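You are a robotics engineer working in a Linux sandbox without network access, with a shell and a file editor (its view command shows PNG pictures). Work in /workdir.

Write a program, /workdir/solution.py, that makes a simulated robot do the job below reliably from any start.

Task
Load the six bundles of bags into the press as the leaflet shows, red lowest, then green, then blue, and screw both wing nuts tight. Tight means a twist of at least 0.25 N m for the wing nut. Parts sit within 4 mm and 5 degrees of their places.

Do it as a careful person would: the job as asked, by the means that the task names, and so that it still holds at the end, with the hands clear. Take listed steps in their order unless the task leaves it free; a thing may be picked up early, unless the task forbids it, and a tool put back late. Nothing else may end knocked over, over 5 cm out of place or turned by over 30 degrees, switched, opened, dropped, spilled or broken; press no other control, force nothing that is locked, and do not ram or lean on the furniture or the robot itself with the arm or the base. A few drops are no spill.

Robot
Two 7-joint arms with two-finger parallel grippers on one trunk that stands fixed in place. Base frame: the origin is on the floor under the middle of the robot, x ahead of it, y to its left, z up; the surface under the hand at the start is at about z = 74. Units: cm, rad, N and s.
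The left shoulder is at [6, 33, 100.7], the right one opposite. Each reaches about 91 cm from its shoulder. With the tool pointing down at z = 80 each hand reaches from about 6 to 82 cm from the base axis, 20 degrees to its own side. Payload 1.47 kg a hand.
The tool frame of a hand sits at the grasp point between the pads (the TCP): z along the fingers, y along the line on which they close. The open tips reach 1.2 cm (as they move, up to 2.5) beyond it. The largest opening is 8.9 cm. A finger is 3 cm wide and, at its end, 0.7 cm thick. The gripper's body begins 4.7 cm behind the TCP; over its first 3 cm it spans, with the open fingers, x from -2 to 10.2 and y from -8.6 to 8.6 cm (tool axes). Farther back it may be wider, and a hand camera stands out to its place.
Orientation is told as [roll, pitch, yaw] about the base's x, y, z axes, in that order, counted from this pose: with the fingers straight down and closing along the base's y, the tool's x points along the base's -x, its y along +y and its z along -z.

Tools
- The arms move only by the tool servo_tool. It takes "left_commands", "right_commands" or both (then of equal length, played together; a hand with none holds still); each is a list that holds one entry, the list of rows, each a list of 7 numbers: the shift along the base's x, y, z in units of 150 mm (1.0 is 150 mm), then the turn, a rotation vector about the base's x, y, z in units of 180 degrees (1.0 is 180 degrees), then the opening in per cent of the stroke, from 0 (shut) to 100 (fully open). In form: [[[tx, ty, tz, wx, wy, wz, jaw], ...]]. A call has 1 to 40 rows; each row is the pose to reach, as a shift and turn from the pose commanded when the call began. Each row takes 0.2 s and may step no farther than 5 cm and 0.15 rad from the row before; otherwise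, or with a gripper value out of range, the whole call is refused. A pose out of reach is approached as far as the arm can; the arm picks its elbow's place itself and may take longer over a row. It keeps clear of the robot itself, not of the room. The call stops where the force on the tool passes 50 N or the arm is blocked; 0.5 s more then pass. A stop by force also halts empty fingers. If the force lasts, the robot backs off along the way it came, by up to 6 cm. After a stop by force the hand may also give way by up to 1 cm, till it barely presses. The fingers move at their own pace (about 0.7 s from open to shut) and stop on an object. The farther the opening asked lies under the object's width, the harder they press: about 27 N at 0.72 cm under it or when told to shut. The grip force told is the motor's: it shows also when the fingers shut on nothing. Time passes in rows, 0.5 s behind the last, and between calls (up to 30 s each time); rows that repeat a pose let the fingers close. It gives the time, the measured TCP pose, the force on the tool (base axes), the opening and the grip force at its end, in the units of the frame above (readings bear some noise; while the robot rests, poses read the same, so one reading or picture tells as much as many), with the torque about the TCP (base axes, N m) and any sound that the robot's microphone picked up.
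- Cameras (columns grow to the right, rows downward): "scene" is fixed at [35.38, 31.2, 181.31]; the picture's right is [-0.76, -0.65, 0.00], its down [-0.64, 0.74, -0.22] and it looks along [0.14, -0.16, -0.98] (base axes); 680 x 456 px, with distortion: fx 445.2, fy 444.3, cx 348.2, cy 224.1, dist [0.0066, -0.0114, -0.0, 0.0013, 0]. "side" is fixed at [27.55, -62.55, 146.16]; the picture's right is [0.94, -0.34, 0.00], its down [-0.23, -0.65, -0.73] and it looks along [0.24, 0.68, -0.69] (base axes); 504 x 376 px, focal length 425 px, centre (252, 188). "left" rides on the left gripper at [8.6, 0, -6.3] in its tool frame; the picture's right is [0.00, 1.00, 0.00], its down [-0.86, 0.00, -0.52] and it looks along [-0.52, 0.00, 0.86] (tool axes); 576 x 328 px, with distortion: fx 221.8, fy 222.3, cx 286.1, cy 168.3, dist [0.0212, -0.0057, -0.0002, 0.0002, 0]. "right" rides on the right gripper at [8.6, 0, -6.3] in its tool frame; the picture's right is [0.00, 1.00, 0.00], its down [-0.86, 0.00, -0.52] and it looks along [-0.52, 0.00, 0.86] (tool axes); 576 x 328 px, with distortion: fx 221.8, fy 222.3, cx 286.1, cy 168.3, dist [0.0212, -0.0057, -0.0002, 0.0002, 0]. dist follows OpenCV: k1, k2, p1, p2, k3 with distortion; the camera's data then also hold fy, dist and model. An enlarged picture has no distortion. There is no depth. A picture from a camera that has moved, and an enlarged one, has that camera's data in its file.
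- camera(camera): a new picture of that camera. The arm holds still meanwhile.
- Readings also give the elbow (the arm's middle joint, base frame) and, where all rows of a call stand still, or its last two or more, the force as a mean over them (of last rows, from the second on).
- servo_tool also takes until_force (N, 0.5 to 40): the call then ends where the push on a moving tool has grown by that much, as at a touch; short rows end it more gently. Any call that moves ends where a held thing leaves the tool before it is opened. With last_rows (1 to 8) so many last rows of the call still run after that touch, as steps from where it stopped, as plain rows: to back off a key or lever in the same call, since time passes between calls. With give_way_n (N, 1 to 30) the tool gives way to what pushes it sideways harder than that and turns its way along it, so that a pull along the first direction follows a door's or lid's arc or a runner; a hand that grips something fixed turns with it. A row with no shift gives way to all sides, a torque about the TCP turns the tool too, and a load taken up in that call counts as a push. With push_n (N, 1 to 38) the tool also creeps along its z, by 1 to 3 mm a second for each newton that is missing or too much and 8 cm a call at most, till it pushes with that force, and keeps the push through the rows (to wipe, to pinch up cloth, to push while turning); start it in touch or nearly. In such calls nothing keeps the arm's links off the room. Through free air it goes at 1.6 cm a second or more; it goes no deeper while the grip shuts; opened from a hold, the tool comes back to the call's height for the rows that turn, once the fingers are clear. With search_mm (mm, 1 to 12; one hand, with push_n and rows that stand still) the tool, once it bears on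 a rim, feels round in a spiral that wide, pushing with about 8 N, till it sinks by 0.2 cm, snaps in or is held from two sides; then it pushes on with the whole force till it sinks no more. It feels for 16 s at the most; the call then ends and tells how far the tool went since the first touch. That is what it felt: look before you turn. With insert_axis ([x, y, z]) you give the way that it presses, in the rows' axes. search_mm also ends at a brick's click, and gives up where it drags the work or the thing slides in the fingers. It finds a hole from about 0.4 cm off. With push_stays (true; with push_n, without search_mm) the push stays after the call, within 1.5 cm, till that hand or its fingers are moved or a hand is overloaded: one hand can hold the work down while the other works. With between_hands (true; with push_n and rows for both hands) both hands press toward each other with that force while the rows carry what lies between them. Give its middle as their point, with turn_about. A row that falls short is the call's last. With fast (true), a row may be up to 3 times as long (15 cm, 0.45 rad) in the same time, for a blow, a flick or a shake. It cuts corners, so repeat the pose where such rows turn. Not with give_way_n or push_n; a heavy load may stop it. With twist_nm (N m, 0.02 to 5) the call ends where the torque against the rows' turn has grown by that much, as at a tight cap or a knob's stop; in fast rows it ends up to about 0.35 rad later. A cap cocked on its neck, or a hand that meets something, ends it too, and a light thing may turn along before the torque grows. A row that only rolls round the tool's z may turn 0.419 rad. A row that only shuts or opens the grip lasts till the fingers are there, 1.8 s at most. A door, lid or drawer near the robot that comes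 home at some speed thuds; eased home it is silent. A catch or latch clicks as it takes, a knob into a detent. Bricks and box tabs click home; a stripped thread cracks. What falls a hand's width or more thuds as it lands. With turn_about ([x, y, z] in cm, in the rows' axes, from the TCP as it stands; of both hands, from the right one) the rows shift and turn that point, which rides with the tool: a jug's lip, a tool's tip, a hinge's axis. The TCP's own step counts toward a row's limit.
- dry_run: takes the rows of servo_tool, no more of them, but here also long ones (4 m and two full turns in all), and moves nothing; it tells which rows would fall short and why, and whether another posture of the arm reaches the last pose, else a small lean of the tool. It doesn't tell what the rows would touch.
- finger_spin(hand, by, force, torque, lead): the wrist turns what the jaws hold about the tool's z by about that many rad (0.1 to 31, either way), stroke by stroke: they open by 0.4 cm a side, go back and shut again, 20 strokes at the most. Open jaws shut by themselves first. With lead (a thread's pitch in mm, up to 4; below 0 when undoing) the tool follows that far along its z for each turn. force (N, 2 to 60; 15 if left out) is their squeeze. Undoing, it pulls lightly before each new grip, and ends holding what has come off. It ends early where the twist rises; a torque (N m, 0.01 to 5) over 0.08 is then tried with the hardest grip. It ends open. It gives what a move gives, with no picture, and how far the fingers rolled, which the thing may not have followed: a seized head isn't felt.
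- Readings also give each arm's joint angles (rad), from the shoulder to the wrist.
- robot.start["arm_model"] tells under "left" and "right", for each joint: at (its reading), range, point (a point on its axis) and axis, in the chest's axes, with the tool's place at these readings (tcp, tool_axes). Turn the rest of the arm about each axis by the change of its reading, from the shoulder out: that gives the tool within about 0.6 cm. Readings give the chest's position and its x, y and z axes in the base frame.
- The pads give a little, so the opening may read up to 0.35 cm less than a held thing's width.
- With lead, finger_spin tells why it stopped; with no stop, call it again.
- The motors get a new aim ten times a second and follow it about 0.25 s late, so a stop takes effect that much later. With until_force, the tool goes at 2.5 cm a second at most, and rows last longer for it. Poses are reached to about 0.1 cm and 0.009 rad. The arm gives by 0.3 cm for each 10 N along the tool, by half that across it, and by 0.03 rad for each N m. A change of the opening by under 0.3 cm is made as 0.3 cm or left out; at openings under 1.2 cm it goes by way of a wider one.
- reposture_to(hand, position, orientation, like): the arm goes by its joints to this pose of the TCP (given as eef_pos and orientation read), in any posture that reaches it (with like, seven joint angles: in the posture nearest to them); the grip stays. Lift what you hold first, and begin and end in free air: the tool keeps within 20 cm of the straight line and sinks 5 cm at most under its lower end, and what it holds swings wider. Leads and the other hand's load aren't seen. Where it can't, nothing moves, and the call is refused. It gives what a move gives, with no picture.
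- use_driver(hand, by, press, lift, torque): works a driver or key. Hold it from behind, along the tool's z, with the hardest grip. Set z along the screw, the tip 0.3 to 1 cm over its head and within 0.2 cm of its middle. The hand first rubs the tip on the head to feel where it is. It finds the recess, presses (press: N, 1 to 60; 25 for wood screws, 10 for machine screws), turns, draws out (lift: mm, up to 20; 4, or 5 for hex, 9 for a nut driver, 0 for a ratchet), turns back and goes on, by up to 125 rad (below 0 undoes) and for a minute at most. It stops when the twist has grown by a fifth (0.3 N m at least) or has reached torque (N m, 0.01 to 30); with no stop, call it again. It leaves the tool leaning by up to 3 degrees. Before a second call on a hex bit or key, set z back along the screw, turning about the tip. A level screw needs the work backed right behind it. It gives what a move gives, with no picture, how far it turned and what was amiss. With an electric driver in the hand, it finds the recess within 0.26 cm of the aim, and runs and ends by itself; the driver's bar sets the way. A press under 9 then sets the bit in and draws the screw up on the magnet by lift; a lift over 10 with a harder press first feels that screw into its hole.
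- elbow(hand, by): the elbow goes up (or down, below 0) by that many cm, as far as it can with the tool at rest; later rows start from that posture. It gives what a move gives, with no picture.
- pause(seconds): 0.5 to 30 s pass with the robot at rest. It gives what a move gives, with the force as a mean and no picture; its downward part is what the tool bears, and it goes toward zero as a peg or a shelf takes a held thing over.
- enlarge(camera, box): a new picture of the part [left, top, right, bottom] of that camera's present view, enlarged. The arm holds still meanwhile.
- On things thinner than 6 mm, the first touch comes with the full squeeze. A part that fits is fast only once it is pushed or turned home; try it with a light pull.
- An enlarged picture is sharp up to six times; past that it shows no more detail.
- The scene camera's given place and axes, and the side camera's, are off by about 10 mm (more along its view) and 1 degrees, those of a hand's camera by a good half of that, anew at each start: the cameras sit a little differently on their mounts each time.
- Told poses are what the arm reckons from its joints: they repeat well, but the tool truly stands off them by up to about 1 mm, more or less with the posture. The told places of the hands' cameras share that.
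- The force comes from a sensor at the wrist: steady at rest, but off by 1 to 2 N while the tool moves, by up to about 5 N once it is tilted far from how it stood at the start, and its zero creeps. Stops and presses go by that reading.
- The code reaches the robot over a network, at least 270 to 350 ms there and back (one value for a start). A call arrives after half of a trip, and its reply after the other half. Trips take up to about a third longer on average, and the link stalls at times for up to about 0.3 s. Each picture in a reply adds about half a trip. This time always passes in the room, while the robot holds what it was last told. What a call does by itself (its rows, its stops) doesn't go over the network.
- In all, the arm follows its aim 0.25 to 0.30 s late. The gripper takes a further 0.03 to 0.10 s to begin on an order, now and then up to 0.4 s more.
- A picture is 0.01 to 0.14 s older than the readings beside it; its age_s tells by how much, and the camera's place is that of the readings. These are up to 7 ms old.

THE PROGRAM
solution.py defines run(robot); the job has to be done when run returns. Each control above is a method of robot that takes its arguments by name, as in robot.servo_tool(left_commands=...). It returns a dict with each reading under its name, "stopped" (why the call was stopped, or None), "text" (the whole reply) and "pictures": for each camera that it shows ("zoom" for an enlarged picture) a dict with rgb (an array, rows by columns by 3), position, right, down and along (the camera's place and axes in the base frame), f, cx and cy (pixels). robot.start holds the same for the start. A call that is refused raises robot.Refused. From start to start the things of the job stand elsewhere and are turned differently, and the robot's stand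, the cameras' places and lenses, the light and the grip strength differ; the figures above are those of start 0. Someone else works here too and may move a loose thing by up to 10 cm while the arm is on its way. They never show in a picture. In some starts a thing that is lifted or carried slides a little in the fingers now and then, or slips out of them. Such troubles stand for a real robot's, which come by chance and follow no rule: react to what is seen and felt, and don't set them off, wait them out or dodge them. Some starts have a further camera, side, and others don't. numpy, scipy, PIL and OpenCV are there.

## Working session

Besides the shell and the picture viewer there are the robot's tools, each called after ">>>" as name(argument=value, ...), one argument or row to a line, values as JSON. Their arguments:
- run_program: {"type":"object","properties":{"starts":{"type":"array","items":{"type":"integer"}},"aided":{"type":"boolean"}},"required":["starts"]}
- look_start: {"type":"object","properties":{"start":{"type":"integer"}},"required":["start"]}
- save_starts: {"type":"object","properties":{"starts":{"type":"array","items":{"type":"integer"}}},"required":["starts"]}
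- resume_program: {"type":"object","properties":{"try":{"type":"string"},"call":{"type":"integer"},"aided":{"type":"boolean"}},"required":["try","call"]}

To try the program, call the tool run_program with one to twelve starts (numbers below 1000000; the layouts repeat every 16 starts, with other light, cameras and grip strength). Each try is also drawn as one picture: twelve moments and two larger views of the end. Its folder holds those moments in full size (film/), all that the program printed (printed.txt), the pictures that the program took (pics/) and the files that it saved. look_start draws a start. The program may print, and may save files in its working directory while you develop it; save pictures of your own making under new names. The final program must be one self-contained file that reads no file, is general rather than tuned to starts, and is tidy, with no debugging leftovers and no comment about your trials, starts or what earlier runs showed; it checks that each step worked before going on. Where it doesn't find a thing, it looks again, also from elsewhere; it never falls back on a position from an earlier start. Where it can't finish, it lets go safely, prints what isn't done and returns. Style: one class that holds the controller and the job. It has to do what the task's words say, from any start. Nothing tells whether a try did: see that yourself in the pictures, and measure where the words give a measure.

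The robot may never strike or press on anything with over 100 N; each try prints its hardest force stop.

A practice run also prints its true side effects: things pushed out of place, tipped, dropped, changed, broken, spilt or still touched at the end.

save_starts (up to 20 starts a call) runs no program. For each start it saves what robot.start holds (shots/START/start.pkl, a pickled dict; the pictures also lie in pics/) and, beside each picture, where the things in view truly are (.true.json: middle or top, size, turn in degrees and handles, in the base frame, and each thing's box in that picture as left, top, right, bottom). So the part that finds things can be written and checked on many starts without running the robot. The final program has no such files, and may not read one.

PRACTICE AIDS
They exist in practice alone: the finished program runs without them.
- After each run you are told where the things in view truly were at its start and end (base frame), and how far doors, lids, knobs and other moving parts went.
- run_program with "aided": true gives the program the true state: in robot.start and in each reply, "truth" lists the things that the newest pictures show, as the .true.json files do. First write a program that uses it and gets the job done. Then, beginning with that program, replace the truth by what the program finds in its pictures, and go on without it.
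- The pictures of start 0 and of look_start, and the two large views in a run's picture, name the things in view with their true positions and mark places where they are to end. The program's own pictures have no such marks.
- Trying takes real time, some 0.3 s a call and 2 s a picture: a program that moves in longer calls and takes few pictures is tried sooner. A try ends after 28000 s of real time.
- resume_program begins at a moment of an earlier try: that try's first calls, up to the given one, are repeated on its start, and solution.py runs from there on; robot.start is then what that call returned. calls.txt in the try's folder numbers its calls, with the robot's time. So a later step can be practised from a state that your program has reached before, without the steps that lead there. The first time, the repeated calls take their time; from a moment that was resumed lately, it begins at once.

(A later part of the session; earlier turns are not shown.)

```bash
cd /workdir; cat src/b_parts.py src/c_arm.py
```

```text
# ---------------------------------------------------------------- the parts and the gripper

TABLE = 74.0
ROD = 8.8               # from the middle of the bed to each rod
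ROD_TOP = 18.2
SHOULDER = 13.27        # where a rod's thread ends and its shank begins
NOSE = 0.21             # length of a rod's thin end
POCKET = 3.65           # from the middle of a tray to the middle of each bundle
PEG = 1.8               # how high the pegs on the strip hold the washers
WING = [(0.8, 0.25), (1.58, 0.42), (2.46, 1.42), (2.37, 2.14), (2.14, 2.42), (1.43, 2.33), (0.8, 1.2)]
WING_DOWN = 16.5 * DEG  # how far a nut on its side can roll
NOSE_DOWN = 32 * DEG    # and how far it can nod onto both wing tips
ALONG_Y = frame(axes=turn([np.pi / 2, 0, 0]))                   # outlines in x and z
ALONG_X = frame(axes=[[0, 0, 1], [1, 0, 0], [0, 1, 0]])         # outlines in y and z
OPEN = 8.88
HOVER = 8.0             # from this far above its place a hand looks and then feels its way down
UPRIGHT = np.eye(4)
ON_ITS_SIDE = {"nut": frame((0, 1.2, 0.95)) @ ALONG_Y, "buffer": frame((0, 0.9, 1.3)) @ ALONG_Y}
NUT_RESTS = [*(ON_ITS_SIDE["nut"] @ flat(0, 0, 0, roll) for roll in (0, -WING_DOWN, WING_DOWN)),
             frame(UP * 0.95 * np.cos(NOSE_DOWN), turn([NOSE_DOWN, 0, 0])) @ frame((0, 1.2, 0)) @ ALONG_Y]


def tray(floor):
    """The rib and the fences that hold two bundles."""
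    pieces = [block(0, 0, 0.975, 5.18, floor, floor + 0.87)]
    for sign in (-1, 1):
        pieces += [block(sign * 6.43, 0, 0.14, 5.19, floor, floor + 0.35),
                   block(0, sign * 5.05, 6.29, 0.14, floor, floor + 0.35)]
    return pieces


def plate(half_width, height):
    return [block(0, 0, 10.5, half_width, 0, height)] + [cylinder(x, 0, 0.6, 0, height, False) for x in (-ROD, ROD)]


def ring(radius, bore, height):
    return [cylinder(0, 0, radius, 0, height, sides=48), cylinder(0, 0, bore, 0, height, False)]


def rods(*spans):
    return [cylinder(x, 0, radius, low, high, sides=16) for x in (-ROD, ROD) for radius, low, high in spans]


def kind(pieces, spacing, colour, count, level):
    """`level` is the height of the face that bears the next part."""
    return Record(shape=model(pieces, spacing), colour=colour, count=count, level=level)


THREADS = rods((0.5, SHOULDER, ROD_TOP - NOSE), (0.405, ROD_TOP - NOSE, ROD_TOP))
ROD_ENDS = model(THREADS, 0.1)
BUNDLE = [block(0, 0, 2.48, 4.75, 0, 2.2), block(0, 0, 1.25, 4.755, 0, 2.205)]
KINDS = {
    "bed": kind([block(0, 0, 10.68, 5.71, 0.1, 2)] + tray(2) + rods((0.5, 2, SHOULDER)) + THREADS, 0.3, "slate", 1, 2.0),
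    "board": kind(plate(5.3, 0.8) + tray(0.8), 0.3, "wood", 2, 0.8),
    "top board": kind(plate(5.3, 1.4) + [block(0, 0, 1.18, 4.48, 1.4, 2.29)], 0.3, "teal", 1, 2.3),
    "beam": kind(plate(1.5, 1.6), 0.25, "yellow", 1, 1.6),
    "red bundle": kind(BUNDLE, 0.2, "red", 2, 2.2),
    "green bundle": kind(BUNDLE, 0.2, "green", 2, 2.2),
    "blue bundle": kind(BUNDLE, 0.2, "blue", 2, 2.2),
    "strip": kind([block(0, 0, 12.5, 2, 0, 0.8)] + [cylinder(x, 0, 0.4, 0.8, 2.6, sides=6) for x in (-10, -4, 4, 10)],
                  0.3, "wood", 1, 0.8),
    "buffer": kind(ring(1.3, 0.56, 1.8), 0.15, "black", 2, 1.8),
    "washer": kind(ring(1.5, 0.55, 0.3), 0.15, "white", 2, 0.3),
    "nut": kind(ring(0.95, 0.535, 1.2) + [prism(WING, -0.19, 0.19, flat(0, 0, 0, yaw) @ ALONG_Y) for yaw in (0, np.pi)],
                0.12, "brass", 2, 1.2),
}


def layers():
    """The press from the bed up: each layer's kind of part and its seats in the bed's frame."""
    level, found = KINDS["bed"].level, []
    for name, spacing in (("red bundle", POCKET), ("board", 0), ("green bundle", POCKET), ("board", 0), ("blue bundle", POCKET),
                          ("top board", 0), ("beam", 0), ("buffer", ROD), ("washer", ROD), ("nut", ROD)):
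        found.append(Record(name=name, seats=[flat(x, 0, level) for x in sorted({-spacing, spacing})]))
        level += KINDS[name].level
    return found


LAYERS = layers()
LET_GO = {"buffer": ROD_TOP - 1.5, "washer": ROD_TOP - 1.5, "nut": ROD_TOP - 0.95}      # heights on the rod


def hold(height, width, depth, sides, offsets=(0,), leans=(-37, -20, 0, 20, 31, 40, 47, 53), squeeze=1.0, below=0.0):
    """How a part is held: the pads meet it `below` this height on its axis, reach `depth` lower and close in by `squeeze`.

    The camera may stand at any of the `sides` (degrees from the part's x), the hold be offset that way.
    """
    return Record(point=UP * height, width=width, depth=depth, sides=np.array(sides) * DEG, offsets=offsets,
                  leans=np.array(leans) * DEG, squeeze=squeeze, below=below)


HOLDS = {               # by colour, and by how the part rests
    **{(colour, "upright"): hold(1.75, 4.96, 0.7, (90, 270), (-3, -1.5, 0, 1.5, 3)) for colour in ("red", "green", "blue")},
    ("wood", "upright"): hold(1.3, 1.95, 0.42, (90, 270), (-1.5, 0, 1.5)),
    ("teal", "upright"): hold(1.9, 2.36, 0.42, (90, 270), (-1.5, 0, 1.5)),
    ("yellow", "upright"): hold(0.95, 3.0, 0.7, (0, 180), (-3, -1.5, 0, 1.5, 3)),
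    ("black", "upright"): hold(1.1, 2.6, 0.75, range(0, 360, 20), squeeze=0.4),
    ("black", "lying"): hold(1.0, 2.6, 0.9, (90, 270), (-0.5, 0, 0.5), squeeze=0.42),
    ("white", "upright"): hold(0.15, 3.0, 0.55, range(0, 360, 20)),
    ("brass", "upright"): hold(0.7, 1.9, 0.6, (-12, 0, 12, 168, 180, 192)),
    ("brass", "lying"): hold(1.42, 4.92, 0.7, (90, 270), (-0.5, 0, 0.5)),
    ("brass", "rolled"): hold(1.55, 4.85, 0.5, (90, 270), (-0.5, 0, 0.5), leans=(0,), below=0.52),
}


def lies(pose):
    return pose[2, 2] < 0.5


def askew(name, pose):
    """Whether a part stands on its edge or leans so steeply that it has to be pushed over."""
    return pose[2, 2] < 0.87 and not (name in ON_ITS_SIDE and lies(pose))


def roll_of(pose):
    """How far a part on its side has rolled about its axis."""
    return np.arctan2(pose[2, 0], pose[2, 1]) if lies(pose) else 0.0


def strayed(part, pose):
    """How far the middle of a part would be from where it is, at this pose."""
    return np.linalg.norm(apply(pose - part.pose, KINDS[part.name].shape.middle))


def underside(name, pose):
    return apply(pose, KINDS[name].shape.points)[:, 2].min()


def floor_under(name, pose):
    """The height of what a part rests on. Under a washer on its peg there is room."""
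    lowest = underside(name, pose)
    return TABLE if name == "washer" and abs(lowest - TABLE - PEG) < 0.2 else max(TABLE, lowest)


def likely_rests(name, pose):
    """The poses that a part may have at this place."""
    if name != "nut" or not lies(pose):
        return [pose]
    place = flat(*apply(pose, UP * 1.2)[:2], floor_under(name, pose), bearing(pose[:3, 0]))
    return [place @ rest for rest in NUT_RESTS]


def wing_down(name, pose):
    return name == "nut" and abs(roll_of(pose)) > WING_DOWN / 2


def hold_for(name, pose):
    return HOLDS[KINDS[name].colour, "rolled" if wing_down(name, pose) else "lying" if lies(pose) else "upright"]


def is_round(name, lying=False):
    return name in ("buffer", "washer") and not lying


def tip(gap):
    """How far the fingertips reach beyond the tool's origin at this opening."""
    return np.sqrt(5.47 ** 2 - ((gap - 1.7) / 2) ** 2) - 2.93


@lru_cache
def gripper(gap):
    """The fingers and the body of a gripper at this opening, in the tool's frame."""
    end, inner = tip(gap), gap / 2
    knuckle = np.interp(gap, (0, 2, 5.5, OPEN), (5.1, 6.05, 7.35, 8.55))
    height = np.interp(gap, (0, 2, 5.5, OPEN), (-3.9, -4.1, -5.15, -6.75))
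    links = [(1, -8), (4.5, -9), (knuckle, height - 1.2), (knuckle, height), (inner + 1.4, end - 3.8), (inner, end - 4.2)]
    fingers, linkage = [], []
    for side in (np.eye(4), flat(0, 0, 0, np.pi)):
        fingers += [block(0, inner + 0.35, 1.5, 0.35, end - 4.2, end, side),
                    block(0, inner + 1.05, 0.8, 0.35, end - 4.2, end - 0.8, side)]
        linkage.append(prism(links, -1.4, 1.4, side @ ALONG_X))
    body = [prism([(-3.7, -15), (3.7, -15), (2.2, -4.7), (-2.2, -4.7)], -5, 5, ALONG_Y),
            prism([(3.6, -13.2), (10.9, -8.8), (9.5, -6.4), (7.3, -7.8), (3.6, -11.8)], -1.3, 1.3, ALONG_Y),
            block(-4.4, 0, 1.2, 1.6, -12.1, -8.1)]
    return Record(fingers=model(fingers, 0.4), body=model(body + linkage, 0.8), in_view=model(fingers + linkage, 5))


def fingertips_on(point, axes, opening):
    """The hand pose at which the lowest part of the fingertips is at this point."""
    return frame(point - axes @ (-1.5 * np.sign(axes[2, 0].round(1)), 0, tip(opening)), axes)


def grasps(name, pose):
    """The hand poses that hold a part at this pose, and their costs. A leaning hand holds with the pads' corners."""
    how, hands, costs = hold_for(name, pose), [], []
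    point, tilt = apply(pose, how.point) - UP * how.below, np.cross(UP, pose[:3, 2]) * (not lies(pose))
    depth = min(how.depth, point[2] - floor_under(name, pose) + 0.07)
    for side, lean, offset in product(how.sides + bearing(pose[:3, 0]), how.leans, how.offsets):
        slope, axes = abs(np.sin(lean)), tool_axes(side, lean)
        from_edge = min(1.5, 0.45 * depth / max(slope, 1e-6))
        contact = (np.sign(lean) * (from_edge - 1.5), 0, tip(how.width) - (depth - from_edge * slope) / np.cos(lean))
        hands.append(turned(frame(point + offset * heading(side) - axes @ contact, axes), tilt, point))
        costs.append(1.5 * lean ** 2 + 0.15 * abs(offset))
    return np.array(hands), np.array(costs)


# ---------------------------------------------------------------- arm kinematics, many postures at once

HAND_DOWN = np.diag([-1.0, 1.0, -1.0])
STRAIGHT_ELBOW = 0.4
BALLS = np.array([      # they cover the arm: link, place from the shoulder (ahead, outward, up) and radius
    (2, 0, 0, 19, 5), (2, 5.3, 7, 29.3, 6), (2, 5.3, -1, 29.3, 6), (3, -2.5, 7, 36.5, 5.5), (3, -2.5, 0, 37, 5.5),
    (3, -2.5, 0, 46, 5), (4, -2.5, 5, 54, 4.5), (4, -2.5, 6.5, 62.5, 4.5), (4, -2.5, 0, 63.5, 5.5),
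    (5, -10.1, 0, 65, 5.5), (5, -10.1, 0, 71, 4.8)])


def reading(reply, side):
    return frame(reply[f"{side}_eef_pos"], Rotation.from_euler("xyz", reply[f"{side}_orientation"]).as_matrix() @ HAND_DOWN)


def roll_pitch_yaw(hand):
    """A hand's orientation as the robot tells it; this holds at a pitch of a right angle too."""
    axes = hand[:3, :3] @ HAND_DOWN
    yaw = bearing(axes[:, 0])
    axes = turn(-UP * yaw) @ axes
    return np.array([np.arctan2(-axes[1, 2], axes[1, 1]), np.arctan2(-axes[2, 0], axes[0, 0]), yaw])


def joint_chain(start, side):
    """The arm's axes, joints, tool and covering balls in the base frame, with all joints at zero."""
    told = start["arm_model"][side]
    chest = frame(start["chest position"], Rotation.from_matrix(np.transpose(start["chest axes"])).as_matrix())
    axes = np.array(told["axis"], float) @ chest[:3, :3].T
    tool = frame(told["tcp"], Rotation.from_matrix(np.transpose(told["tool_axes"])).as_matrix())
    chain = Record(axes=axes / np.linalg.norm(axes, axis=1)[:, None], points=apply(chest, told["point"]),
                   tool=chest @ tool, limits=np.array(told["range"], float).T)
    chain.tool, chain.axes, chain.points, _ = (values[0] for values in forward(chain, -np.array([told["at"]])))
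    chain.balls = chain.points[0] + BALLS[:, 1:4] * (1, np.sign(chain.points[0, 1]), 1)
    return chain


def forward(chain, angles):
    """The tool poses, each joint's axis and a point on it, and how each link has moved."""
    cross = np.cross(np.eye(3), chain.axes[:, None])
    angles = angles[..., None, None]
    turns = np.eye(3) + np.sin(angles) * cross + (1 - np.cos(angles)) * (cross @ cross)
    links = np.tile(np.eye(4), (len(angles), 7, 1, 1))
    links[..., :3, :3], links[..., :3, 3] = turns, chain.points - (turns @ chain.points[..., None])[..., 0]
    for joint in range(1, 7):
        links[:, joint] = links[:, joint - 1] @ links[:, joint]
    axes, points = ((links[..., :3, :3] @ vectors[..., None])[..., 0] for vectors in (chain.axes, chain.points))
    return links[:, 6] @ chain.tool, axes, points + links[..., :3, 3], links


def arm_balls(chain, angles):
    links = forward(chain, angles)[3][:, BALLS[:, 0].astype(int)]
    return (links[..., :3, :3] @ chain.balls[..., None])[..., 0] + links[..., :3, 3]


def pursue(chain, angles, goals, steps, swing=None):
    """Move toward the goals by least joint motion, as the servo does. Gives the angles and who has arrived.

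    With `swing`, the upper arm's roll also seeks that angle and the forearm's its middle.
    """
    for step in range(steps + 1):
        poses, axes, points, _ = forward(chain, angles)
        miss = np.c_[(goals - poses)[:, :3, 3] / 100, turn_of(goals[:, :3, :3] @ poses[:, :3, :3].transpose(0, 2, 1))]
        if step == steps:
            return angles, np.abs(miss).max(1) < 0.002
        slopes = np.concatenate([np.cross(axes, poses[:, None, :3, 3] - points) / 100, axes], 2)
        pull = np.zeros((len(angles), 7, 1))
        if swing is not None and step < steps - 3:
            pull[:, 2, 0], pull[:, 4, 0] = 0.6 * (swing - angles[:, 2]), -0.12 * angles[:, 4]
        rows = slopes.transpose(0, 2, 1)
        change = pull + slopes @ np.linalg.solve(rows @ slopes + 1e-4 * np.eye(6), miss[..., None] - rows @ pull)
        angles = angles + change[..., 0] / np.maximum(1, np.abs(change).max(1) / 0.4)
        angles[:, 3] = np.maximum(angles[:, 3], STRAIGHT_ELBOW + 0.15)


def postures(chain, goals, swing=0.0):
    """An elbow-up posture for each goal, and whether it reaches that."""
    out = goals[:, :3, 3] - 25 * goals[:, :3, 2] - chain.points[0]
    angles = np.tile([0, 0.1, 0, 1.6, 0, 1.1, 0], (len(goals), 1))
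    straight_ahead = forward(chain, angles[:1])[0][0, :3, 3] - chain.points[0]
    angles[:, 0] = wrap(bearing(out.T) - bearing(straight_ahead)) * np.sign(chain.axes[0, 2])
    poses = forward(chain, angles)[0]
    rest = Rotation.from_matrix(poses[:, :3, :3].transpose(0, 2, 1) @ goals[:, :3, :3]).as_quat()
    angles[:, 6] = wrap(2 * np.arctan2(rest[:, 2], rest[:, 3])) * roll_sense(chain)
    angles, arrived = pursue(chain, angles, goals, 24, swing)
    angles[:, 6] = wrap(angles[:, 6])
    return angles, arrived


def roll_sense(chain):
    """Whether the last joint turns the tool about its z (1) or the other way (-1)."""
    return np.sign(chain.axes[6] @ chain.tool[:3, 2])


def strain(chain, angles):
    """A cost for postures near a joint's end, a stretched elbow or a straight wrist; infinite if too near."""
    room = np.minimum(angles - chain.limits[0], chain.limits[1] - angles).min(-1)
    bend = angles[..., 3] - STRAIGHT_ELBOW
    cost = (4 * np.maximum(0, 0.45 - room) + 4 * np.maximum(0, 0.7 - bend)
            + 4 * np.maximum(0, 0.35 - np.abs(angles[..., 5])) + 0.5 * angles[..., 2] ** 2 + 0.2 * angles[..., 4] ** 2)
    return np.where((room > 0.12) & (bend > 0.28), cost, np.inf)
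```

```bash
cd /workdir; sed -n 1,300p src/e_base.py
```

```text
# ---------------------------------------------------------------- the controller and the job

HIGH = 104.0            # the hands travel no lower than this
EASY = 5.0              # a way that costs less is neither cramped nor strained
TIGHT = 0.36            # the twist to which the wing nuts are screwed
OVER_NUT = tip(1.9) + 0.35      # from a nut's foot up to the hand that turns it
AROUND_WINGS = 5.8      # the opening that passes a nut's wings
PATIENCE = 6000.0       # seconds
SIDES = ("left", "right")
SWINGS = {"left": (0, -0.5, -1, 0.5, 1), "right": (0, -0.6, 0.6)}       # rolls of the upper arm to choose from


class Mishap(Exception):
    """A step did not go as it should have."""


class PressLoader:
    def __init__(self, robot):
        self.robot, self.state = robot, robot.start
        self.arms = [Record(side=side, chain=joint_chain(robot.start, side), opening=OPEN, load=None, hold=None,
                            grip=None, bias=None, way=None, bed=None,
                            mount=inverse(reading(robot.start, side)) @ camera_pose(robot.start["pictures"][side]),
                            gain=colour_gain(robot.start["pictures"][side]["rgb"])) for side in SIDES]
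        self.parts, self.stack, self.bed, self.mirages = [], [], None, []
        self.edges, self.clutter = None, None
        self.random, self.mishaps = np.random.default_rng(0), 0
        self.visits = 0

    # ------------------------------------------------------------ readings and plain moves

    def pose(self, arm):
        return reading(self.state, arm.side)

    def angles(self, arm):
        return np.array(self.state[f"{arm.side}_joint angles"])

    def other(self, arm):
        return self.arms[arm is self.arms[0]]

    def gap(self, arm):
        return self.state[f"{arm.side}_finger_gap"]

    def call(self, control, **arguments):
        try:
            self.state = control(**arguments)
        except self.robot.Refused as refusal:
            raise Mishap(str(refusal)) from refusal

    def play(self, arm, steps, **options):
        """Run rows of (shift, turn, opening). Tells whether a guard among the options ended them."""
        rows = [[*(np.asarray(shift) / 15), *(np.asarray(twist) / np.pi), np.clip(100 * opening / OPEN, 0, 100)]
                for shift, twist, opening in steps]
        self.call(self.robot.servo_tool, **{f"{arm.side}_commands": [np.array(rows).tolist()]}, **options)
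        arm.opening = steps[-1][2]
        if self.state["stopped"] and not options:
            raise Mishap(self.state["stopped"])
        return bool(self.state["stopped"])

    def move(self, arm, goal, pace=3.5, **options):
        start = self.pose(arm)
        shift, twist = (goal - start)[:3, 3], turn_of(goal[:3, :3] @ start[:3, :3].T)
        count = min(38, int(max(np.linalg.norm(shift) / pace, np.linalg.norm(twist) / 0.12)) + 1)
        shares = np.r_[np.arange(1, count + 1) / count, [] if options else [1, 1]]
        return self.play(arm, [(shift * share, twist * share, arm.opening) for share in shares], **options)

    def lift(self, arm, height, **options):
        return self.move(arm, shifted(self.pose(arm), UP * height), **options)

    def set_opening(self, arm, opening):
        if abs(opening - arm.opening) > 0.01:
            self.play(arm, [(np.zeros(3), np.zeros(3), opening)] * 2)

    def look(self, arm, at=None, zoom=1.0):
        """A view from the arm's camera, enlarged around a point if one is given."""
        hand = self.pose(arm)
        blockers = [(gripper(round(self.gap(arm), 1)).in_view, hand)]
        if at is None:
            return make_view(self.robot.camera(camera=arm.side)["pictures"][arm.side], hand @ arm.mount, arm.gain, blockers)
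        whole = self.robot.start["pictures"][arm.side]
        size = np.array(whole["rgb"].shape[1::-1])
        middle = project(Record(pose=hand @ arm.mount, focal=whole["f"], centre=size / 2), at)
        corner = np.clip(middle - size / zoom / 2, 0, size - size / zoom)
        box = np.r_[corner, corner + size / zoom].astype(int).tolist()
        return make_view(self.robot.enlarge(camera=arm.side, box=box)["pictures"]["zoom"], hand @ arm.mount, arm.gain, blockers)

    # ------------------------------------------------------------ keeping clear

    def things(self, *but):
        """The shapes and poses of the parts whose places are known, except those in a hand or named."""
        but = [*but, *(arm.load for arm in self.arms)]
        return [(KINDS[part.name].shape, part.pose) for part in self.parts if part not in but]

    def room_around(self, points):
        """How far the points are from the walls and from the clutter."""
        room = (self.edges[:3, 3] - points @ self.edges[:3, :3].T).min(-1)
        if self.clutter is None:
            return room
        cubes = np.moveaxis(points - (*ROOM_LOW, TABLE), -1, 0)
        return np.minimum(room, ndimage.map_coordinates(self.clutter, cubes, order=1, mode="nearest"))

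    def clearances(self, shape, pose, things):
        """How far a shape stays from the table, from the room, and from each of the things that are near."""
        points, middle = apply(pose, shape.points), apply(pose, shape.middle)
        found = [points[:, 2].min() - TABLE, self.room_around(points).min()]
        for other, place in things:
            back = inverse(place)
            if distances(other, apply(back, middle[None]))[0] < shape.radius + 2:
                ours, theirs = apply(back, points), apply(inverse(pose) @ place, other.points)
                found.append(min(distances(other, ours[near_box(other, ours, 2.5)]).min(initial=9),
                                 distances(shape, theirs[near_box(shape, theirs, 2.5)]).min(initial=9)))
        return np.array(found)

    def arm_clearance(self, arm, path, things):
        """How far the arm's links stay from the room and the things, at each posture of a path."""
        balls = arm_balls(arm.chain, path)
        room = np.minimum(self.room_around(balls), balls[..., 2] - TABLE)
        for shape, pose in things:
            local = apply(inverse(pose), balls)
            near = near_box(shape, local, 12)
            room[near] = np.minimum(room[near], distances(shape, local[near]))
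        return (room - BALLS[:, 4]).min(1)

    def hand_risk(self, hand, opening, things):
        """A cost for how near the hand comes to anything at this pose; infinite if too near. The tips may brush the table."""
        shapes = gripper(round(opening, 1))
        body = self.clearances(shapes.body, hand, things)
        if body.min() < 0.45:
            return np.inf
        fingers = self.clearances(shapes.fingers, hand, things)
        if fingers[0] < -0.1 or fingers[1:].min() < 0.04:
            return np.inf
        return 2 * np.maximum(0, 0.7 - fingers[1:]).sum() + np.maximum(0, 2 - body).sum()

    # ------------------------------------------------------------ planning ways

    def cheapest(self, options):
        """Of (least cost, function that works out a plan), the plan that is about the cheapest; None if none is good.

        After mishaps the choice is loosened, so that the same one isn't met again and again.
        """
        best, least = None, np.inf
        extras = self.random.random(len(options)) * min(4, max(0, self.mishaps - 1))
        for number in np.argsort(extras + [bound for bound, _ in options]):
            bound, work_out = options[number]
            if not bound + extras[number] + 0.5 < least:
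                break
            plan = work_out()
            if plan.cost + extras[number] < least:
                best, least = plan, plan.cost + extras[number]
        return best

    def follow(self, arm, angles, waypoints, counts):
        """The postures that the servo will pass on its way through the poses, for many ways at once."""
        path, arrived = [angles], np.ones(len(angles), bool)
        for start, end, count in zip(waypoints, waypoints[1:], counts):
            twist = turn_of(end[:, :3, :3] @ start[:, :3, :3].transpose(0, 2, 1))
            for share in np.arange(1, count + 1) / count:
                goals = start + share * (end - start)
                goals[:, :3, :3] = Rotation.from_rotvec(share * twist).as_matrix() @ start[:, :3, :3]
                angles, there = pursue(arm.chain, angles, goals, 3)
                path.append(angles)
                arrived &= there
        path = np.stack(path, 1)
        jerk = np.abs(np.diff(path, axis=1)).max((1, 2))
        cost = strain(arm.chain, path).max(1) + 5 * np.maximum(0, jerk - 0.2)
        return path, np.where(arrived, cost, np.inf)

    def descents(self, arm, goals, rise, asides):
        """For each goal, ways down to it from travelling height: the postures along them and their costs."""
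        inward = (arm.chain.points[0] - goals[:, :3, 3]) * (1, 1, 0)
        inward /= np.linalg.norm(inward, axis=1)[:, None]
        hovers = goals.copy()
        hovers[:, 2, 3] += rise
        lookouts = hovers.copy()
        lookouts[:, :3, 3] += asides
        variants = list(product(SWINGS[arm.side], (0, 4, 9, 14)))
        paths, costs = np.zeros((len(goals), len(variants), 13, 7)), np.full((len(goals), len(variants)), np.inf)
        which, variant = np.nonzero(postures(arm.chain, goals)[1][:, None] & np.ones(len(variants), bool))
        if len(which):
            swings, pulls = np.array(variants)[variant].T
            highs = lookouts[which]
            highs[:, :3, 3] += pulls[:, None] * inward[which]
            highs[:, 2, 3] = np.maximum(highs[:, 2, 3], HIGH)
            angles, reached = postures(arm.chain, highs, swings)
            path, cost = self.follow(arm, angles, [highs, lookouts[which], hovers[which], goals[which]], (5, 2, 5))
            paths[which, variant], costs[which, variant] = path, np.where(reached, cost + 0.04 * pulls, np.inf)
        return paths, costs

    def way_finder(self, arm, goals, rise, opening, things, load=None, asides=0):
        """The least costs that the goals may have, and a function that gives a goal's true cost and clear way."""
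        _, first, index = np.unique(goals.reshape(-1, 16).round(2) + 0.0, axis=0, return_index=True, return_inverse=True)
        goals, asides, index = goals[first], (np.zeros((len(goals), 3)) + asides)[first], index.ravel()
        paths, costs = self.descents(arm, goals, rise, asides)
        berth = self.berth(self.other(arm))

        def risk_along(hands):
            worst = 0
            for hand in hands:
                worst = max(worst, self.hand_risk(hand, opening, things)) if worst < np.inf else worst
            return worst

        @lru_cache(None)
        def clear_way(number, grip):
            best, goal = Record(cost=np.inf), goals[number]
            risk = self.hand_risk(goal, opening, things) if np.linalg.norm((goal[:3, 3] - berth)[:2]) > 25 else np.inf
            if risk < np.inf:
                risk += risk_along(shifted(goal, UP * height) for height in np.linspace(0, rise, int(rise / 2) + 1)[1:])
            for variant in np.argsort(costs[number]):
                cost, path = costs[number, variant] + risk, paths[number, variant]
                if not cost < best.cost:
                    break
                room = self.arm_clearance(arm, path, things).min()
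                cost += 0.5 * max(0, 4 - room)
                if room > 1.2 and cost < best.cost:
                    hands = forward(arm.chain, path[:6])[0]
                    cost += risk_along(hands[::-1])
                    if cost < best.cost and (load is None or all(
                            self.clearances(load, hand @ np.reshape(grip, (4, 4)), things).min() > 0.8 for hand in hands)):
                        best = Record(cost=cost, path=path, high=hands[0], goal=goal, rise=rise, aside=asides[number])
            return best

        def way(number, grip=UPRIGHT):
            return clear_way(index[number], tuple(grip.ravel().round(2)))

        return costs.min(1)[index], way

    def hand_room(self, arm, path):
        """How far the hand and its load stay from everything, the other hand too, at each posture of a path."""
        things, shapes, room = self.things(), gripper(round(self.gap(arm), 1)), []
        other = self.pose(self.other(arm))[:3, 3]
        for hand in forward(arm.chain, path)[0]:
            carried = [(KINDS[arm.load.name].shape, hand @ arm.grip)] if arm.load else []
            room.append(min(np.linalg.norm(hand[:3, 3] - other) - 20, *(self.clearances(shape, pose, things).min()
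                            for shape, pose in [(shapes.fingers, hand), (shapes.body, hand), *carried])))
        return np.array(room)

    def travel(self, arm, end):
        """Go by the joints to a posture at travelling height, by way of another if the direct way isn't clear."""
        start, things = self.angles(arm), self.things()
        middle, random = (start + end) / 2, self.random
        vias = start + random.uniform(0, 1, (400, 1)) * (end - start) + random.normal(0, 0.25, (400, 7)) * (1, 1, 1, 1, 0, 1, 0)
        vias = np.r_[[middle], vias[np.isfinite(strain(arm.chain, vias))]]
        paths = np.concatenate([np.linspace(start, vias, 12, axis=1), np.linspace(vias, end, 12, axis=1)[:, 1:]], 1)
        room = self.arm_clearance(arm, paths.reshape(-1, 7), things).reshape(paths.shape[:2])
        lack = np.maximum(0, np.minimum(2.5, np.linspace(room[0, 0], room[0, -1], 23)) - room)
        sunk = room.min(1) < min(1.2, room[0, 0] - 0.1, room[0, -1] - 0.1)
        costs = np.linalg.norm(np.diff(paths, axis=1)[..., :6], axis=2).sum(1) + lack.max(1) + 10 * sunk
        costs[0] -= 0.7
        needed = min(2, self.hand_room(arm, np.array([start, end])).min() - 0.3)
        for number in np.argsort(costs)[:40]:
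            if room[number].min() > min(1.2, room[0, 0] - 0.5) and self.hand_room(arm, paths[number]).min() > needed:
                for station in [vias[number], end] if number else [end]:
                    self.swing_to(arm, station)
                return
        raise Mishap("there is no clear way")

    def swing_to(self, arm, end):
        """Move the joints evenly, in pieces that are short enough for the hand's way to be nearly straight."""
        path = np.linspace(self.angles(arm), end, 9)
        hands = forward(arm.chain, path)[0]
        points = hands[:, :3, 3]
        if (np.linalg.norm(points - np.linspace(points[0], points[-1], 9), axis=1).max() > 14
                or points[:, 2].min() < points[[0, -1], 2].min() - 3):
            self.swing_to(arm, path[4])
        try:
            self.call(self.robot.reposture_to, hand=arm.side, position=points[-1].tolist(),
                      orientation=roll_pitch_yaw(hands[-1]).tolist(), like=end.tolist())
        except Mishap:
            if not arm.load:
                raise
            for hand in forward(arm.chain, np.linspace(self.angles(arm), end, 7)[1:])[0]:
                if self.move(arm, hand, until_force=8):
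                    break
        if self.state["stopped"]:
            raise Mishap(self.state["stopped"])

    def travel_to_any(self, arm, goals, costs):
        """Go to the cheapest of these poses that the arm can take up in the clear. Tells whether there was one."""
        ways, things = [], self.things()
        for swing in SWINGS[arm.side]:
            angles, reached = postures(arm.chain, np.array(goals), swing)
            room = self.arm_clearance(arm, angles, things)
            cost = costs + strain(arm.chain, angles) + 0.5 * np.maximum(0, 4 - room)
            ways += [(cost[n], angles[n], goals[n]) for n in np.flatnonzero(reached & (room > 1.5) & np.isfinite(cost))]
        clear = (angles for _, angles, goal in sorted(ways, key=lambda way: way[0])
                 if self.clearances(gripper(OPEN).body, goal, things).min() > 2.5)
        for angles in islice(clear, 3):
            with suppress(Mishap):
                self.travel(arm, angles)
                return True
        return False

    def berth(self, arm, share=1.0):
        return np.array([30, arm.chain.points[0, 1] * share, 110])

    def park(self, arm):
        if np.linalg.norm((self.pose(arm)[:3, 3] - self.berth(arm))[:2]) > 12:
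            shares = np.array([1.15, 1, 0.85, 0.7])
```

```bash
cd /workdir; sed -n 300,540p src/e_base.py
```

```text
            shares = np.array([1.15, 1, 0.85, 0.7])
            self.travel_to_any(arm, [frame(self.berth(arm, share), tool_axes(0)) for share in shares], -3 * shares)

    # ------------------------------------------------------------ getting to know the cell

    def face(self, arm, point, distance, variety=0.0):
        """Have the camera look from travelling height, as straight down on the point as it can. Tells whether it does."""
        out = bearing(point - arm.chain.points[0])
        goals, costs = [], []
        for side, lean in product(np.arange(-3, 4) * 30 * DEG, np.array([15, 31, 45, 58]) * DEG):
            axes = tool_axes(out + side, lean)
            sight = axes @ arm.mount[:3, 2]
            goal = frame(point + sight * distance / sight[2] - axes @ arm.mount[:3, 3], axes)
            goals.append(shifted(goal, UP * max(0, HIGH + 1 - goal[2, 3])))
            costs.append(3 * np.arccos(-sight[2]) + 0.3 * abs(side) + variety * self.random.random())
        self.park(self.other(arm))
        self.set_opening(arm, OPEN)
        return self.travel_to_any(arm, goals, np.array(costs))

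    def views_of(self, arm, point, distance, variety=0.0):
        return [self.look(arm)] if self.face(arm, point, distance, variety) else []

    def calibrate(self, arm, views):
        """Find how the camera sits on the hand from views of the bed, and put the views right."""
        shape = KINDS["bed"].shape
        marks = np.array([(x, y, 2) for x in (-10, 10) for y in (-5, 5)] + [(x, 0, ROD_TOP) for x in (-ROD, ROD)])
        hands = [view.pose @ inverse(arm.mount) for view in views]
        for doubt in (1.0, 0.4):
            seen, near = [], self.bed.pose[:3, 3]
            for view, hand in zip(views, hands):
                for _, guess in spot([view], "bed", TABLE, near - 4, near + 4)[:1]:
                    found = fit([view], shape, guess, doubt * np.array([0.5, 0.5, 1, DEG, DEG, 2.5 * DEG]), searches=(1, 0.5, 0.2))
                    if found.support > 0.7 and found.points > 600:
                        local = inverse(view.pose) @ found.pose
                        seen.append((hand @ arm.mount, local, (25 / np.linalg.norm(local[:3, 3])) ** 2))
            if len(seen) < 3:
                raise Mishap("the bed can't be measured")

            def changed(x):
                return frame(x[:3], turn(x[3:6])), self.bed.pose @ flat(x[6], x[7], 0, x[8])

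            def misses(x):
                change, bed = changed(x)
                errors = []
                for camera, local, weight in seen:
                    pose = camera @ change @ local
                    flip = np.sign(pose[:3, 0] @ bed[:3, 0])
                    errors.append(weight * (apply(pose, marks * (flip, flip, 1)) - apply(bed, marks)).ravel())
                return np.concatenate([*errors, 0.03 * x[:3], 2 * x[3:6]])

            change, self.bed.pose = changed(least_squares(misses, np.zeros(9), loss="soft_l1", f_scale=0.1).x)
            arm.mount, arm.bed = arm.mount @ change, self.bed.pose
            for view, hand in zip(views, hands):
                view.pose = hand @ arm.mount

    def first_look(self, arm):
        """Find the bed and calibrate the arm's camera on it."""
        shoulder, views = arm.chain.points[0], []
        for x, share in ((50, 0.55), (68, 0.1), (68, 0.8)):
            views += self.views_of(arm, np.array([x, shoulder[1] * share, TABLE]), 47)
            beds = spot(views, "bed", TABLE, (25, -70), (100, 70))
            if self.bed is None and beds and beds[0][0] > 0.55:
                self.bed = Record(name="bed", pose=beds[0][1], seat=UPRIGHT)
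                self.parts, self.stack = [self.bed], [self.bed]
            if self.bed:
                break
        else:
            raise Mishap("the press bed is nowhere to be seen")
        out = self.bed.pose[:3, 3] - shoulder
        place = shoulder + heading(bearing(out)) * min(np.hypot(*out[:2]), 61)
        for side in np.array([-140, -50, 50, 140]) * DEG:
            if self.travel_to_any(arm, [frame((*place[:2], HIGH), tool_axes(bearing(out) + side))], np.zeros(1)):
                views.append(self.look(arm))
        self.calibrate(arm, views)
        return views

    def survey(self):
        """Calibrate both cameras, and learn where the walls, the parts and all other things are."""
        pictures = self.robot.start["pictures"].values()
        self.edges = table_edges([make_view(each, camera_pose(each), colour_gain(each["rgb"])) for each in pictures], TABLE)
        self.edges[:, 3] -= 4
        views = []
        for arm, inner in zip(self.arms, (1, 2)):
            views += self.first_look(arm)
            self.edges[inner] = table_edges(views, TABLE)[inner]
            outer = np.sign(arm.chain.points[0, 1]) * min(self.edges[inner, 3] - 11, 42)
            for x, y in ((74, 0.3 * outer), (79, outer)):
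                views += self.views_of(arm, np.array([x, y, TABLE]), 40)
        self.edges = table_edges(views, TABLE)
        for name in KINDS:
            self.take_stock(name, views)
        views += self.search(self.bed.pose[:3, 3])
        self.clutter = clutter_field(views, self.things(), self.edges, TABLE)
        return True

    def resting(self, name, pose, views, things):
        """Fit a part that rests near this pose to the better of the two nearest views; None if none shows the place.

        A nut's roll hardly shows from above, so one that was seen before gets the benefit of the doubt.
        A part that fits badly and touches something may be propped up on it.
        """
        shape = KINDS[name].shape
        points = apply(pose, shape.points[::5])
        views = [view for view in views if in_sight(view, points, [*view.blockers, *things]).mean() > 0.3]
        views.sort(key=lambda view: np.linalg.norm(view.pose[:3, 3] - points.mean(0)))
        yaw = (0.01 if is_round(name, lies(pose)) else 3 if shape.radius > 4 else 10) * DEG
        fits = [(fit([view], shape, guess, [0.35, 0.35, 0.05, 0.2 * DEG, 0.2 * DEG, yaw], blockers=things), view)
                for view, guess in product(views[:2], likely_rests(name, pose))]
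        best, view = max(fits, default=(None, None), key=lambda each: each[0].support * each[0].points ** 0.3
                         * (1 + 0.12 * (roll_of(each[0].pose) * roll_of(pose) > 0.04)))
        if best and 0.2 < best.support < 0.8 and self.clearances(shape, best.pose, things)[1:].min() < 0.5:
            tilt = min(12 * DEG, 0.7 / shape.radius)
            for guess in [each for each, where in fits if where is view and each.support > 0.75 * best.support] + [None]:
                propped = fit([view], shape, (guess or best).pose, [0.5, 0.5, 0.5, tilt, tilt, yaw],
                              blockers=things, searches=(1, 0.5, 0.2))
                if propped.support > best.support + 0.07 and abs(self.clearances(shape, propped.pose, things).min()) < 0.6:
                    best = propped
        return best

    def unseated(self):
        return [part for part in self.parts if part.seat is None and part not in self.held()]

    def missing(self, name):
        return KINDS[name].count - sum(part.name == name for part in self.parts)

    def perches(self):
        """The tops of the known parts: their heights, each with two corners of its area."""
        corners = [apply(pose, hull) for shape, pose in self.things() for hull in shape.hulls]
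        return {(round(each[:, 2].max(), 1), tuple(each.min(0).round() - 1), tuple(each.max(0).round() + 1))
                for each in corners if np.ptp(each, axis=0)[:2].max() > 8 and np.ptp(each, axis=0)[2] > 0.38}

    def borne(self, name, pose):
        """Whether a part at this pose would have a known part under its middle, and be sunk into none."""
        shape = KINDS[name].shape
        points = np.r_[apply(pose, shape.points), [(*apply(pose, shape.middle)[:2], underside(name, pose))]]
        gaps = np.min([distances(other, apply(inverse(place), points)) for other, place in self.things()], 0)
        return np.mean(gaps < -0.3) < 0.1 and gaps[-1] < 0.1 + 0.15 * shape.radius

    def note(self, name, pose):
        self.parts.append(Record(name=name, pose=pose, seat=None, moves=0, snags=0, misses=0, tight=False))

    def doubt(self, part):
        """Forget where a part is. It is taken to be there again only once it has been sought elsewhere."""
        self.parts.remove(part)
        self.mirages.append(part)

    def sightings(self, name, views):
        """Where the views show parts of this kind, best first: on the table or, once the work has begun, on other parts."""
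        shape, things, found = KINDS[name].shape, self.things(), []
        floors = [(TABLE + z, (18, -75), (100, 70), False) for z in (0, PEG)[:1 + (name == "washer")]]
        floors += [(*perch, True) for perch in self.perches() if self.clutter is not None]
        strips = [part.pose for part in self.parts if part.name == "strip" and name == "washer"]
        for (floor, low, high, on_top), lying in product(floors, {False, name in ON_ITS_SIDE}):
            for score, guess in spot(views, name, floor, low, high, lying, things, on_top):
                pegged = [beside(KINDS["strip"].shape, strip, guess[:3, 3], 0) for strip in strips]
                if score > 0.4 and (self.borne(name, guess) if on_top else (floor <= TABLE) not in pegged):
                    seen = self.resting(name, guess, views, things)
                    if seen and score * seen.support ** 2 > 0.4:
                        found.append((score * seen.support ** 2 - 0.1 * on_top, seen.pose))
        return [pose for _, pose in sorted(found, key=lambda each: -each[0])]

    def take_stock(self, name, views):
        """Add the missing parts of this kind that the views show."""
        for pose in self.sightings(name, views) if self.missing(name) else ():
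            if self.missing(name) and all(strayed(part, pose) > 2.5 for part in self.parts + self.mirages if part.name == name):
                self.note(name, pose)

    def look_over(self, near, view):
        """Put right the places of the things around a point, which a hand or a falling part may have shifted."""
        for part in [part for part in self.unseated() if beside(KINDS[part.name].shape, part.pose, near, 6)]:
            self.parts.remove(part)
            reach = 1 + 0.4 * KINDS[part.name].shape.radius
            poses = [pose for pose in self.sightings(part.name, [view]) if strayed(part, pose) < reach]
            if poses and strayed(part, poses[0]) > 0.6:
                say("look_over", part.name, part.pose[:3, 3], poses[0][:3, 3])
                part.pose = poses[0]
            self.parts.append(part)

    def silhouette(self, name, view):
        """Each pixel's vote for or against a missing part of this kind. What is known to be there has no vote."""
        own = view.masks[KINDS[name].colour] | (view.masks["white"] & ("bundle" in name))
        known = covered(view, self.things(), 0.15) | ~view.masks["open"]
        known |= ray_points(view, TABLE) @ self.edges[3, :3] > self.edges[3, 3]
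        for z in TABLE + np.arange(0, 20, 4):
            known |= self.room_around(ray_points(view, z)) < 1.5
        votes = np.where(known, 0, np.where(ndimage.binary_closing(own, np.ones((3, 3))), 1, -1.5))
        return view, cv2.GaussianBlur(votes.astype(np.float32), (0, 0), 0.8)

    def hunt(self, name, views):
        """Add a missing part that rests askew, found by its silhouettes in several views."""
        shape, things = KINDS[name].shape, self.things()
        silhouettes = [self.silhouette(name, view) for view in views]
        cubes = np.array([level_grid((20, -70), (100, 70), TABLE + z, 0.8) for z in np.arange(0.4, 12, 0.8)])
        scores = np.array([np.maximum(0, agreement(silhouettes, grid)) for grid in cubes])
        scores = ndimage.gaussian_filter(scores, 0.7 + 0.15 * shape.radius, mode="constant")
        for _ in range(4):
            near = cubes.reshape(-1, 3)[scores.argmax()]
            scores[np.linalg.norm(cubes - near, axis=-1) < shape.radius + 2] = 0
            nearest = sorted((each for each in silhouettes if in_sight(each[0], near[None], [*each[0].blockers, *things])[0]),
                             key=lambda each: np.linalg.norm(each[0].pose[:3, 3] - near))[:6]
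            if len(nearest) > 2 and self.missing(name):
                views, spread = [view for view, _ in nearest], [0.2, 0.2, 0.1] + [3 * DEG] * 3
                best = max((fit(views, shape, fill_silhouettes(nearest, shape, near, self.random), spread, blockers=things)
                            for _ in range(4)), key=lambda each: each.support)
                inside, outside = (agreement(nearest, apply(best.pose, shape.middle + swollen(shape, by))[None]).mean()
                                   for by in (-0.25, 0.8))
                seen = self.resting(name, shifted(best.pose, UP * (TABLE - underside(name, best.pose))), views, things)
                say("hunt", name, near, np.array([best.support, seen.support if seen else 0, inside, outside]), apply(best.pose, shape.middle), best.pose[2, :3])
                if inside > 0.3 and outside < 0 and seen and seen.support > 0.8:
                    self.note(name, seen.pose)

    def gone(self, part, view):
        """Whether the view shows bare table where the part was."""
        shape = KINDS[part.name].shape
        points = apply(part.pose, shape.middle + 0.7 * (shape.points - shape.middle))
        return sampled(view.masks["bare"], project(view, points)[None]).mean() > (0.75 if part.name == "nut" else 0.4)

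    def search(self, near):
        """Look for the missing parts, first around a point and then from ever farther places. Gives the views."""
        near, views = np.r_[near[:2], TABLE], []
        places = level_grid((38, -48), (80, 45), TABLE, 20).reshape(-1, 3)
        places = places[np.argsort(np.linalg.norm(places - near, axis=1))]
        for number, point in enumerate([near, near, *places]):
            if number and not any(self.missing(layer.name) for layer in LAYERS):
                break
            arms = sorted(self.arms, key=lambda arm: np.linalg.norm(arm.chain.points[0] - point))
            for view in self.views_of(arms[number == 1], point, 38, variety=min(number, 2)):
                views.append(view)
                self.parts = [part for part in self.parts if part not in self.unseated() or not self.gone(part, view)]
                if len(views) == 1 and self.clutter is not None:
                    self.look_over(near, view)
                for name in KINDS:
                    self.take_stock(name, [view])
            for name in KINDS if number % 4 == 0 and len(views) > 3 and self.clutter is not None else ():
                if self.missing(name):
                    self.hunt(name, views)
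        self.mirages = [part for part in self.mirages if not self.missing(part.name)]
        return views
```

```bash
cd /workdir; cp -r src /tmp/src_w11; cat dev/ed.py dev/cr.py dev/z3.py dev/h.py dev/f1.py; ls tries 2>/dev/null | tail -60 | tr '\n' ' '; ls
```

```text
def sub(p,*pairs):
    s=open(p).read()
    for a,b in pairs:
        assert s.count(a)==1,(p,a,s.count(a))
        s=s.replace(a,b)
    open(p,'w').write(s)
def cut(p,a,b,new):
    s=open(p).read(); i=s.index(a); j=s.index(b,i) if b else len(s); open(p,'w').write(s[:i]+new+s[j:])
from util import *
import sol; sol.say=print
def world(run,n): return load_world([f for f in sorted(glob.glob(f'/workdir/runs/{run}/w*.pkl')) if int(f[-8:-4])<=n][-1])[0]
def view(run,n,P):
    side=[int('right' in l.split()[3]) for l in open(f'/workdir/runs/{run}/log.txt') if l.startswith(f'{n} ')][0]
    v=load(sorted(glob.glob(f'/workdir/runs/{run}/fits/{n:04d}_*.pkl'))[0])['view']
    return make_view(dict(rgb=v.rgb,f=v.focal[0],fy=v.focal[1],cx=v.centre[0]+.5,cy=v.centre[1]+.5),v.pose,P.arms[side].gain,v.blockers)
if __name__=='__main__':
  ims=[]
  for run,name,calls in (('022_start37','nut',(570,580,603)),('022_start36','board',(242,245,277))):
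    for n in calls:
        P=world(run,n); v=view(run,n,P); part=P.loose(name)[0]; t=time.time()
        r=P.resting(name,part.pose,[v],P.things(part)); print(run,n,round(r.support,2),apply(r.pose,KINDS[name].shape.middle),r.pose[2,:3],round(time.time()-t,1))
        ims.append(draw(v,[(KINDS[name].shape,r.pose)],1)[:,80:500])
    part.pose=r.pose; L=[l for l in LAYERS if l.name==name][-1]; t=time.time()
    pl=P.best_plan([part],P.places_in(L)); print('plan',pl and (pl.cost,pl.pick.goal[:3,2],pl.put.goal[:3,2]),time.time()-t)
  cv2.imwrite('/tmp/a.png',grid(ims,3))
from cr import *
import re
run='027_start65'; n=int(re.findall(r'## dump (\d+)',open(f'/workdir/runs/{run}/log.txt').read())[0])
P=world(run,n); g=min(P.loose('green bundle'),key=lambda p:-p.pose[0,3]); print(g.pose[:3,3],np.degrees(bearing(g.pose[:3,0])))
others,stack=P.things_when_due(g)
print('due',P.pick_cost(g.name,g.pose,others+stack),'no stack',P.pick_cost(g.name,g.pose,others),'now',P.pick_cost(g.name,g.pose,P.things(g)))
pl=P.best_plan([g],P.table_places(g)); print('aside',pl and pl.cost)
for shift,bl in islice(P.slides(g),6):
    t=time.time(); s=P.sliding_plan(g,shift); print(shift,[b.name for b in bl],s and (s.manner,round(s.cost,1)),round(time.time()-t,1))
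cv2.imwrite('/tmp/a.png',top(P,5))


# ---- dev harness: logs calls and fits, dumps the world after each step
import pickle, time, traceback, os, sys, json
np.set_printoptions(precision=2, suppress=True, linewidth=170)
TN={'press bed':'bed','press board':'board','top board':'top board','press beam':'beam','red banded bundle':'red bundle','green banded bundle':'green bundle','blue banded bundle':'blue bundle','rubber buffer':'buffer','washer':'washer','wing nut':'nut'}
class Counting:
    limit = 1100
    def __init__(s, robot, start, n): s.r, s.start, s.n, s.truth, s.Refused, s.quiet = robot, start, n, None, robot.Refused, True
    def __getattr__(s, k):
        f = getattr(s.r, k)
        def g(**kw):
            try: r = f(**kw)
            except s.Refused as e:
                say('REFUSED', k, e, {a: np.round(b, 2).tolist() if not isinstance(b, str) else b for a, b in kw.items() if 'commands' not in a}); raise
            s.n += 1
            if s.n > s.limit: raise RuntimeError('call limit')
            if 'truth' in r and r['truth']: s.truth = r['truth']
            opts = {a: b for a, b in kw.items() if 'commands' not in a and a not in ('position', 'orientation', 'like')}
            side = kw.get('hand') or ('left' if 'left_commands' in kw else 'right')
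            line = f"{s.n} {k} {opts}"
            if side + '_eef_pos' in r:
                line += f" t={r['time_s']} {side[0]} p={np.array(r[side+'_eef_pos'])} F={np.array(r[side+'_ft_force'])} T={np.array(r[side+'_ft_torque'])} gap={r[side+'_finger_gap']} g={r[side+'_grip_force']}"
            if r.get('stopped'): line += f" STOP {r['stopped']}"
            extra = [l for l in r.get('text', '').split('\n') if l and not l.startswith(('left_', 'right_', 'time_s', 'chest'))]
            open('log.txt', 'a').write(line + '\n' + ''.join('      | ' + l[:300] + '\n' for l in extra if k not in ('camera', 'enlarge')))
            return r
        return g
def say(*a):
    line = ' '.join(str(x) for x in a); open('log.txt', 'a').write('## ' + line + '\n')
def ft(P, arm): return np.array(P.state[arm.side + '_ft_force']), np.array(P.state[arm.side + '_ft_torque'])
def p6(T): return f'{T[:3,3]} {np.degrees(turn_of(T[:3,:3])).round(1)}'
import types
def convert(x, to, memo):
    if id(x) in memo: return memo[id(x)]
    if isinstance(x, (Record, types.SimpleNamespace)):
        y = memo[id(x)] = to(); vars(y).update({k: convert(v, to, memo) for k, v in vars(x).items()}); return y
    if type(x) in (list, tuple): return type(x)(convert(v, to, memo) for v in x)
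    if type(x) is dict: return {k: convert(v, to, memo) for k, v in x.items()}
    return x
def save(obj, path): pickle.dump(convert(obj, types.SimpleNamespace, {}), open(path, 'wb'))
def load(path): return convert(pickle.load(open(path, 'rb')), Record, {})
def dump(P, tag=''):
    d = {k: v for k, v in P.__dict__.items() if k != 'robot' and not callable(v)}
    if d['clutter'] is not None: d['clutter'] = d['clutter'].astype(np.float16)
    d['state'] = {k: v for k, v in d['state'].items() if k != 'pictures'}
    save(dict(world=d, start={k: v if k != 'pictures' else {n: {a: b[:] if a == 'x' else b if a != 'rgb' else np.zeros(b.shape[:2] + (0,)) for a, b in pic.items()} for n, pic in v.items()} for k, v in P.robot.start.items()}), f'w{P.robot.n:04d}.pkl')
    say('dump', P.robot.n, tag)
def restore(robot, path, n):
    D = load(path)
    P = PressLoader.__new__(PressLoader); P.__dict__.update(D['world'])
    for a in P.arms:
        vars(a).setdefault('bed', P.bed.pose)
    vars(P).setdefault('mirages', []); P.random, P.mishaps = np.random.default_rng(0), 0; P.clutter = P.clutter.astype(float)
    P.robot = Counting(robot, D['start'], n)
    P.state = P.robot.pause(seconds=0.5)
    return P
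def instrument(P, keep=True):
    global fit
    plain = fit
    def logged(views, shape, pose, spread, axes=np.eye(3), blockers=(), searches=(1, 0.3)):
        r = plain(views, shape, pose, spread, axes, blockers, searches)
        name = next((k for k, v in KINDS.items() if v.shape is shape), 'rods')
        mid = apply(r.pose, shape.middle); t = ''
        tr = [x for x in (P.robot.truth or []) if TN.get(x.get('name')) == name and 'centre' in x]
        if tr:
            x = min(tr, key=lambda x: np.linalg.norm(np.array(x['centre']) - mid))
            t = f" vs truth {mid - np.array(x['centre'])} yaw {np.degrees(bearing(r.pose[:3,0])):.1f}/{x.get('yaw')}"
        say(f'fit {name} sup {r.support:.2f} n {r.points} moved {mid - apply(pose, shape.middle)} {np.degrees(turn_of(r.pose[:3,:3] @ pose[:3,:3].T)).round(1)}{t}')
        if keep:
            os.makedirs('fits', exist_ok=True); v = views[0]
            k = len(os.listdir('fits'))
            save(dict(view=Record(rgb=v.rgb, focal=v.focal, centre=v.centre, pose=v.pose, blockers=v.blockers), name=name, pose=pose, spread=spread, axes=axes, blockers=list(blockers), result=r), f'fits/{P.robot.n:04d}_{k}.pkl')
        return r
    fit = logged
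def fill(P, layers):
    for layer in layers:
        fails = 0
        for _ in range(16):
            if not P.free_seats(layer): break
            try:
                P.advance(layer); dump(P, layer.name); P.mishaps = 0
            except Mishap as e:
                say('MISHAP', e); print(P.robot.n, 'MISHAP', e); fails += 1; P.mishaps += 1
                if fails > 5: raise
                P.recover(); dump(P, 'recovered')

def run(robot):
    P = PressLoader(Counting(robot, robot.start, 0)); P.robot.limit = 1700
    for name in ('survey', 'clear_around_press', 'advance', 'tighten', 'recover'):
        def wrapped(*a, plain=getattr(P, name), name=name):
            r = plain(*a); dump(P, name + ' ' + ' '.join(x.name for x in a))
            if name == 'survey': instrument(P)
            return r
        setattr(P, name, wrapped)
    try: P.run()
    except Exception:
        say(traceback.format_exc()); print(traceback.format_exc()[-400:])
    print('calls', P.robot.n, 'time', P.state['time_s'])
dev
pics
runs
shots
solution.py
src
start0
```

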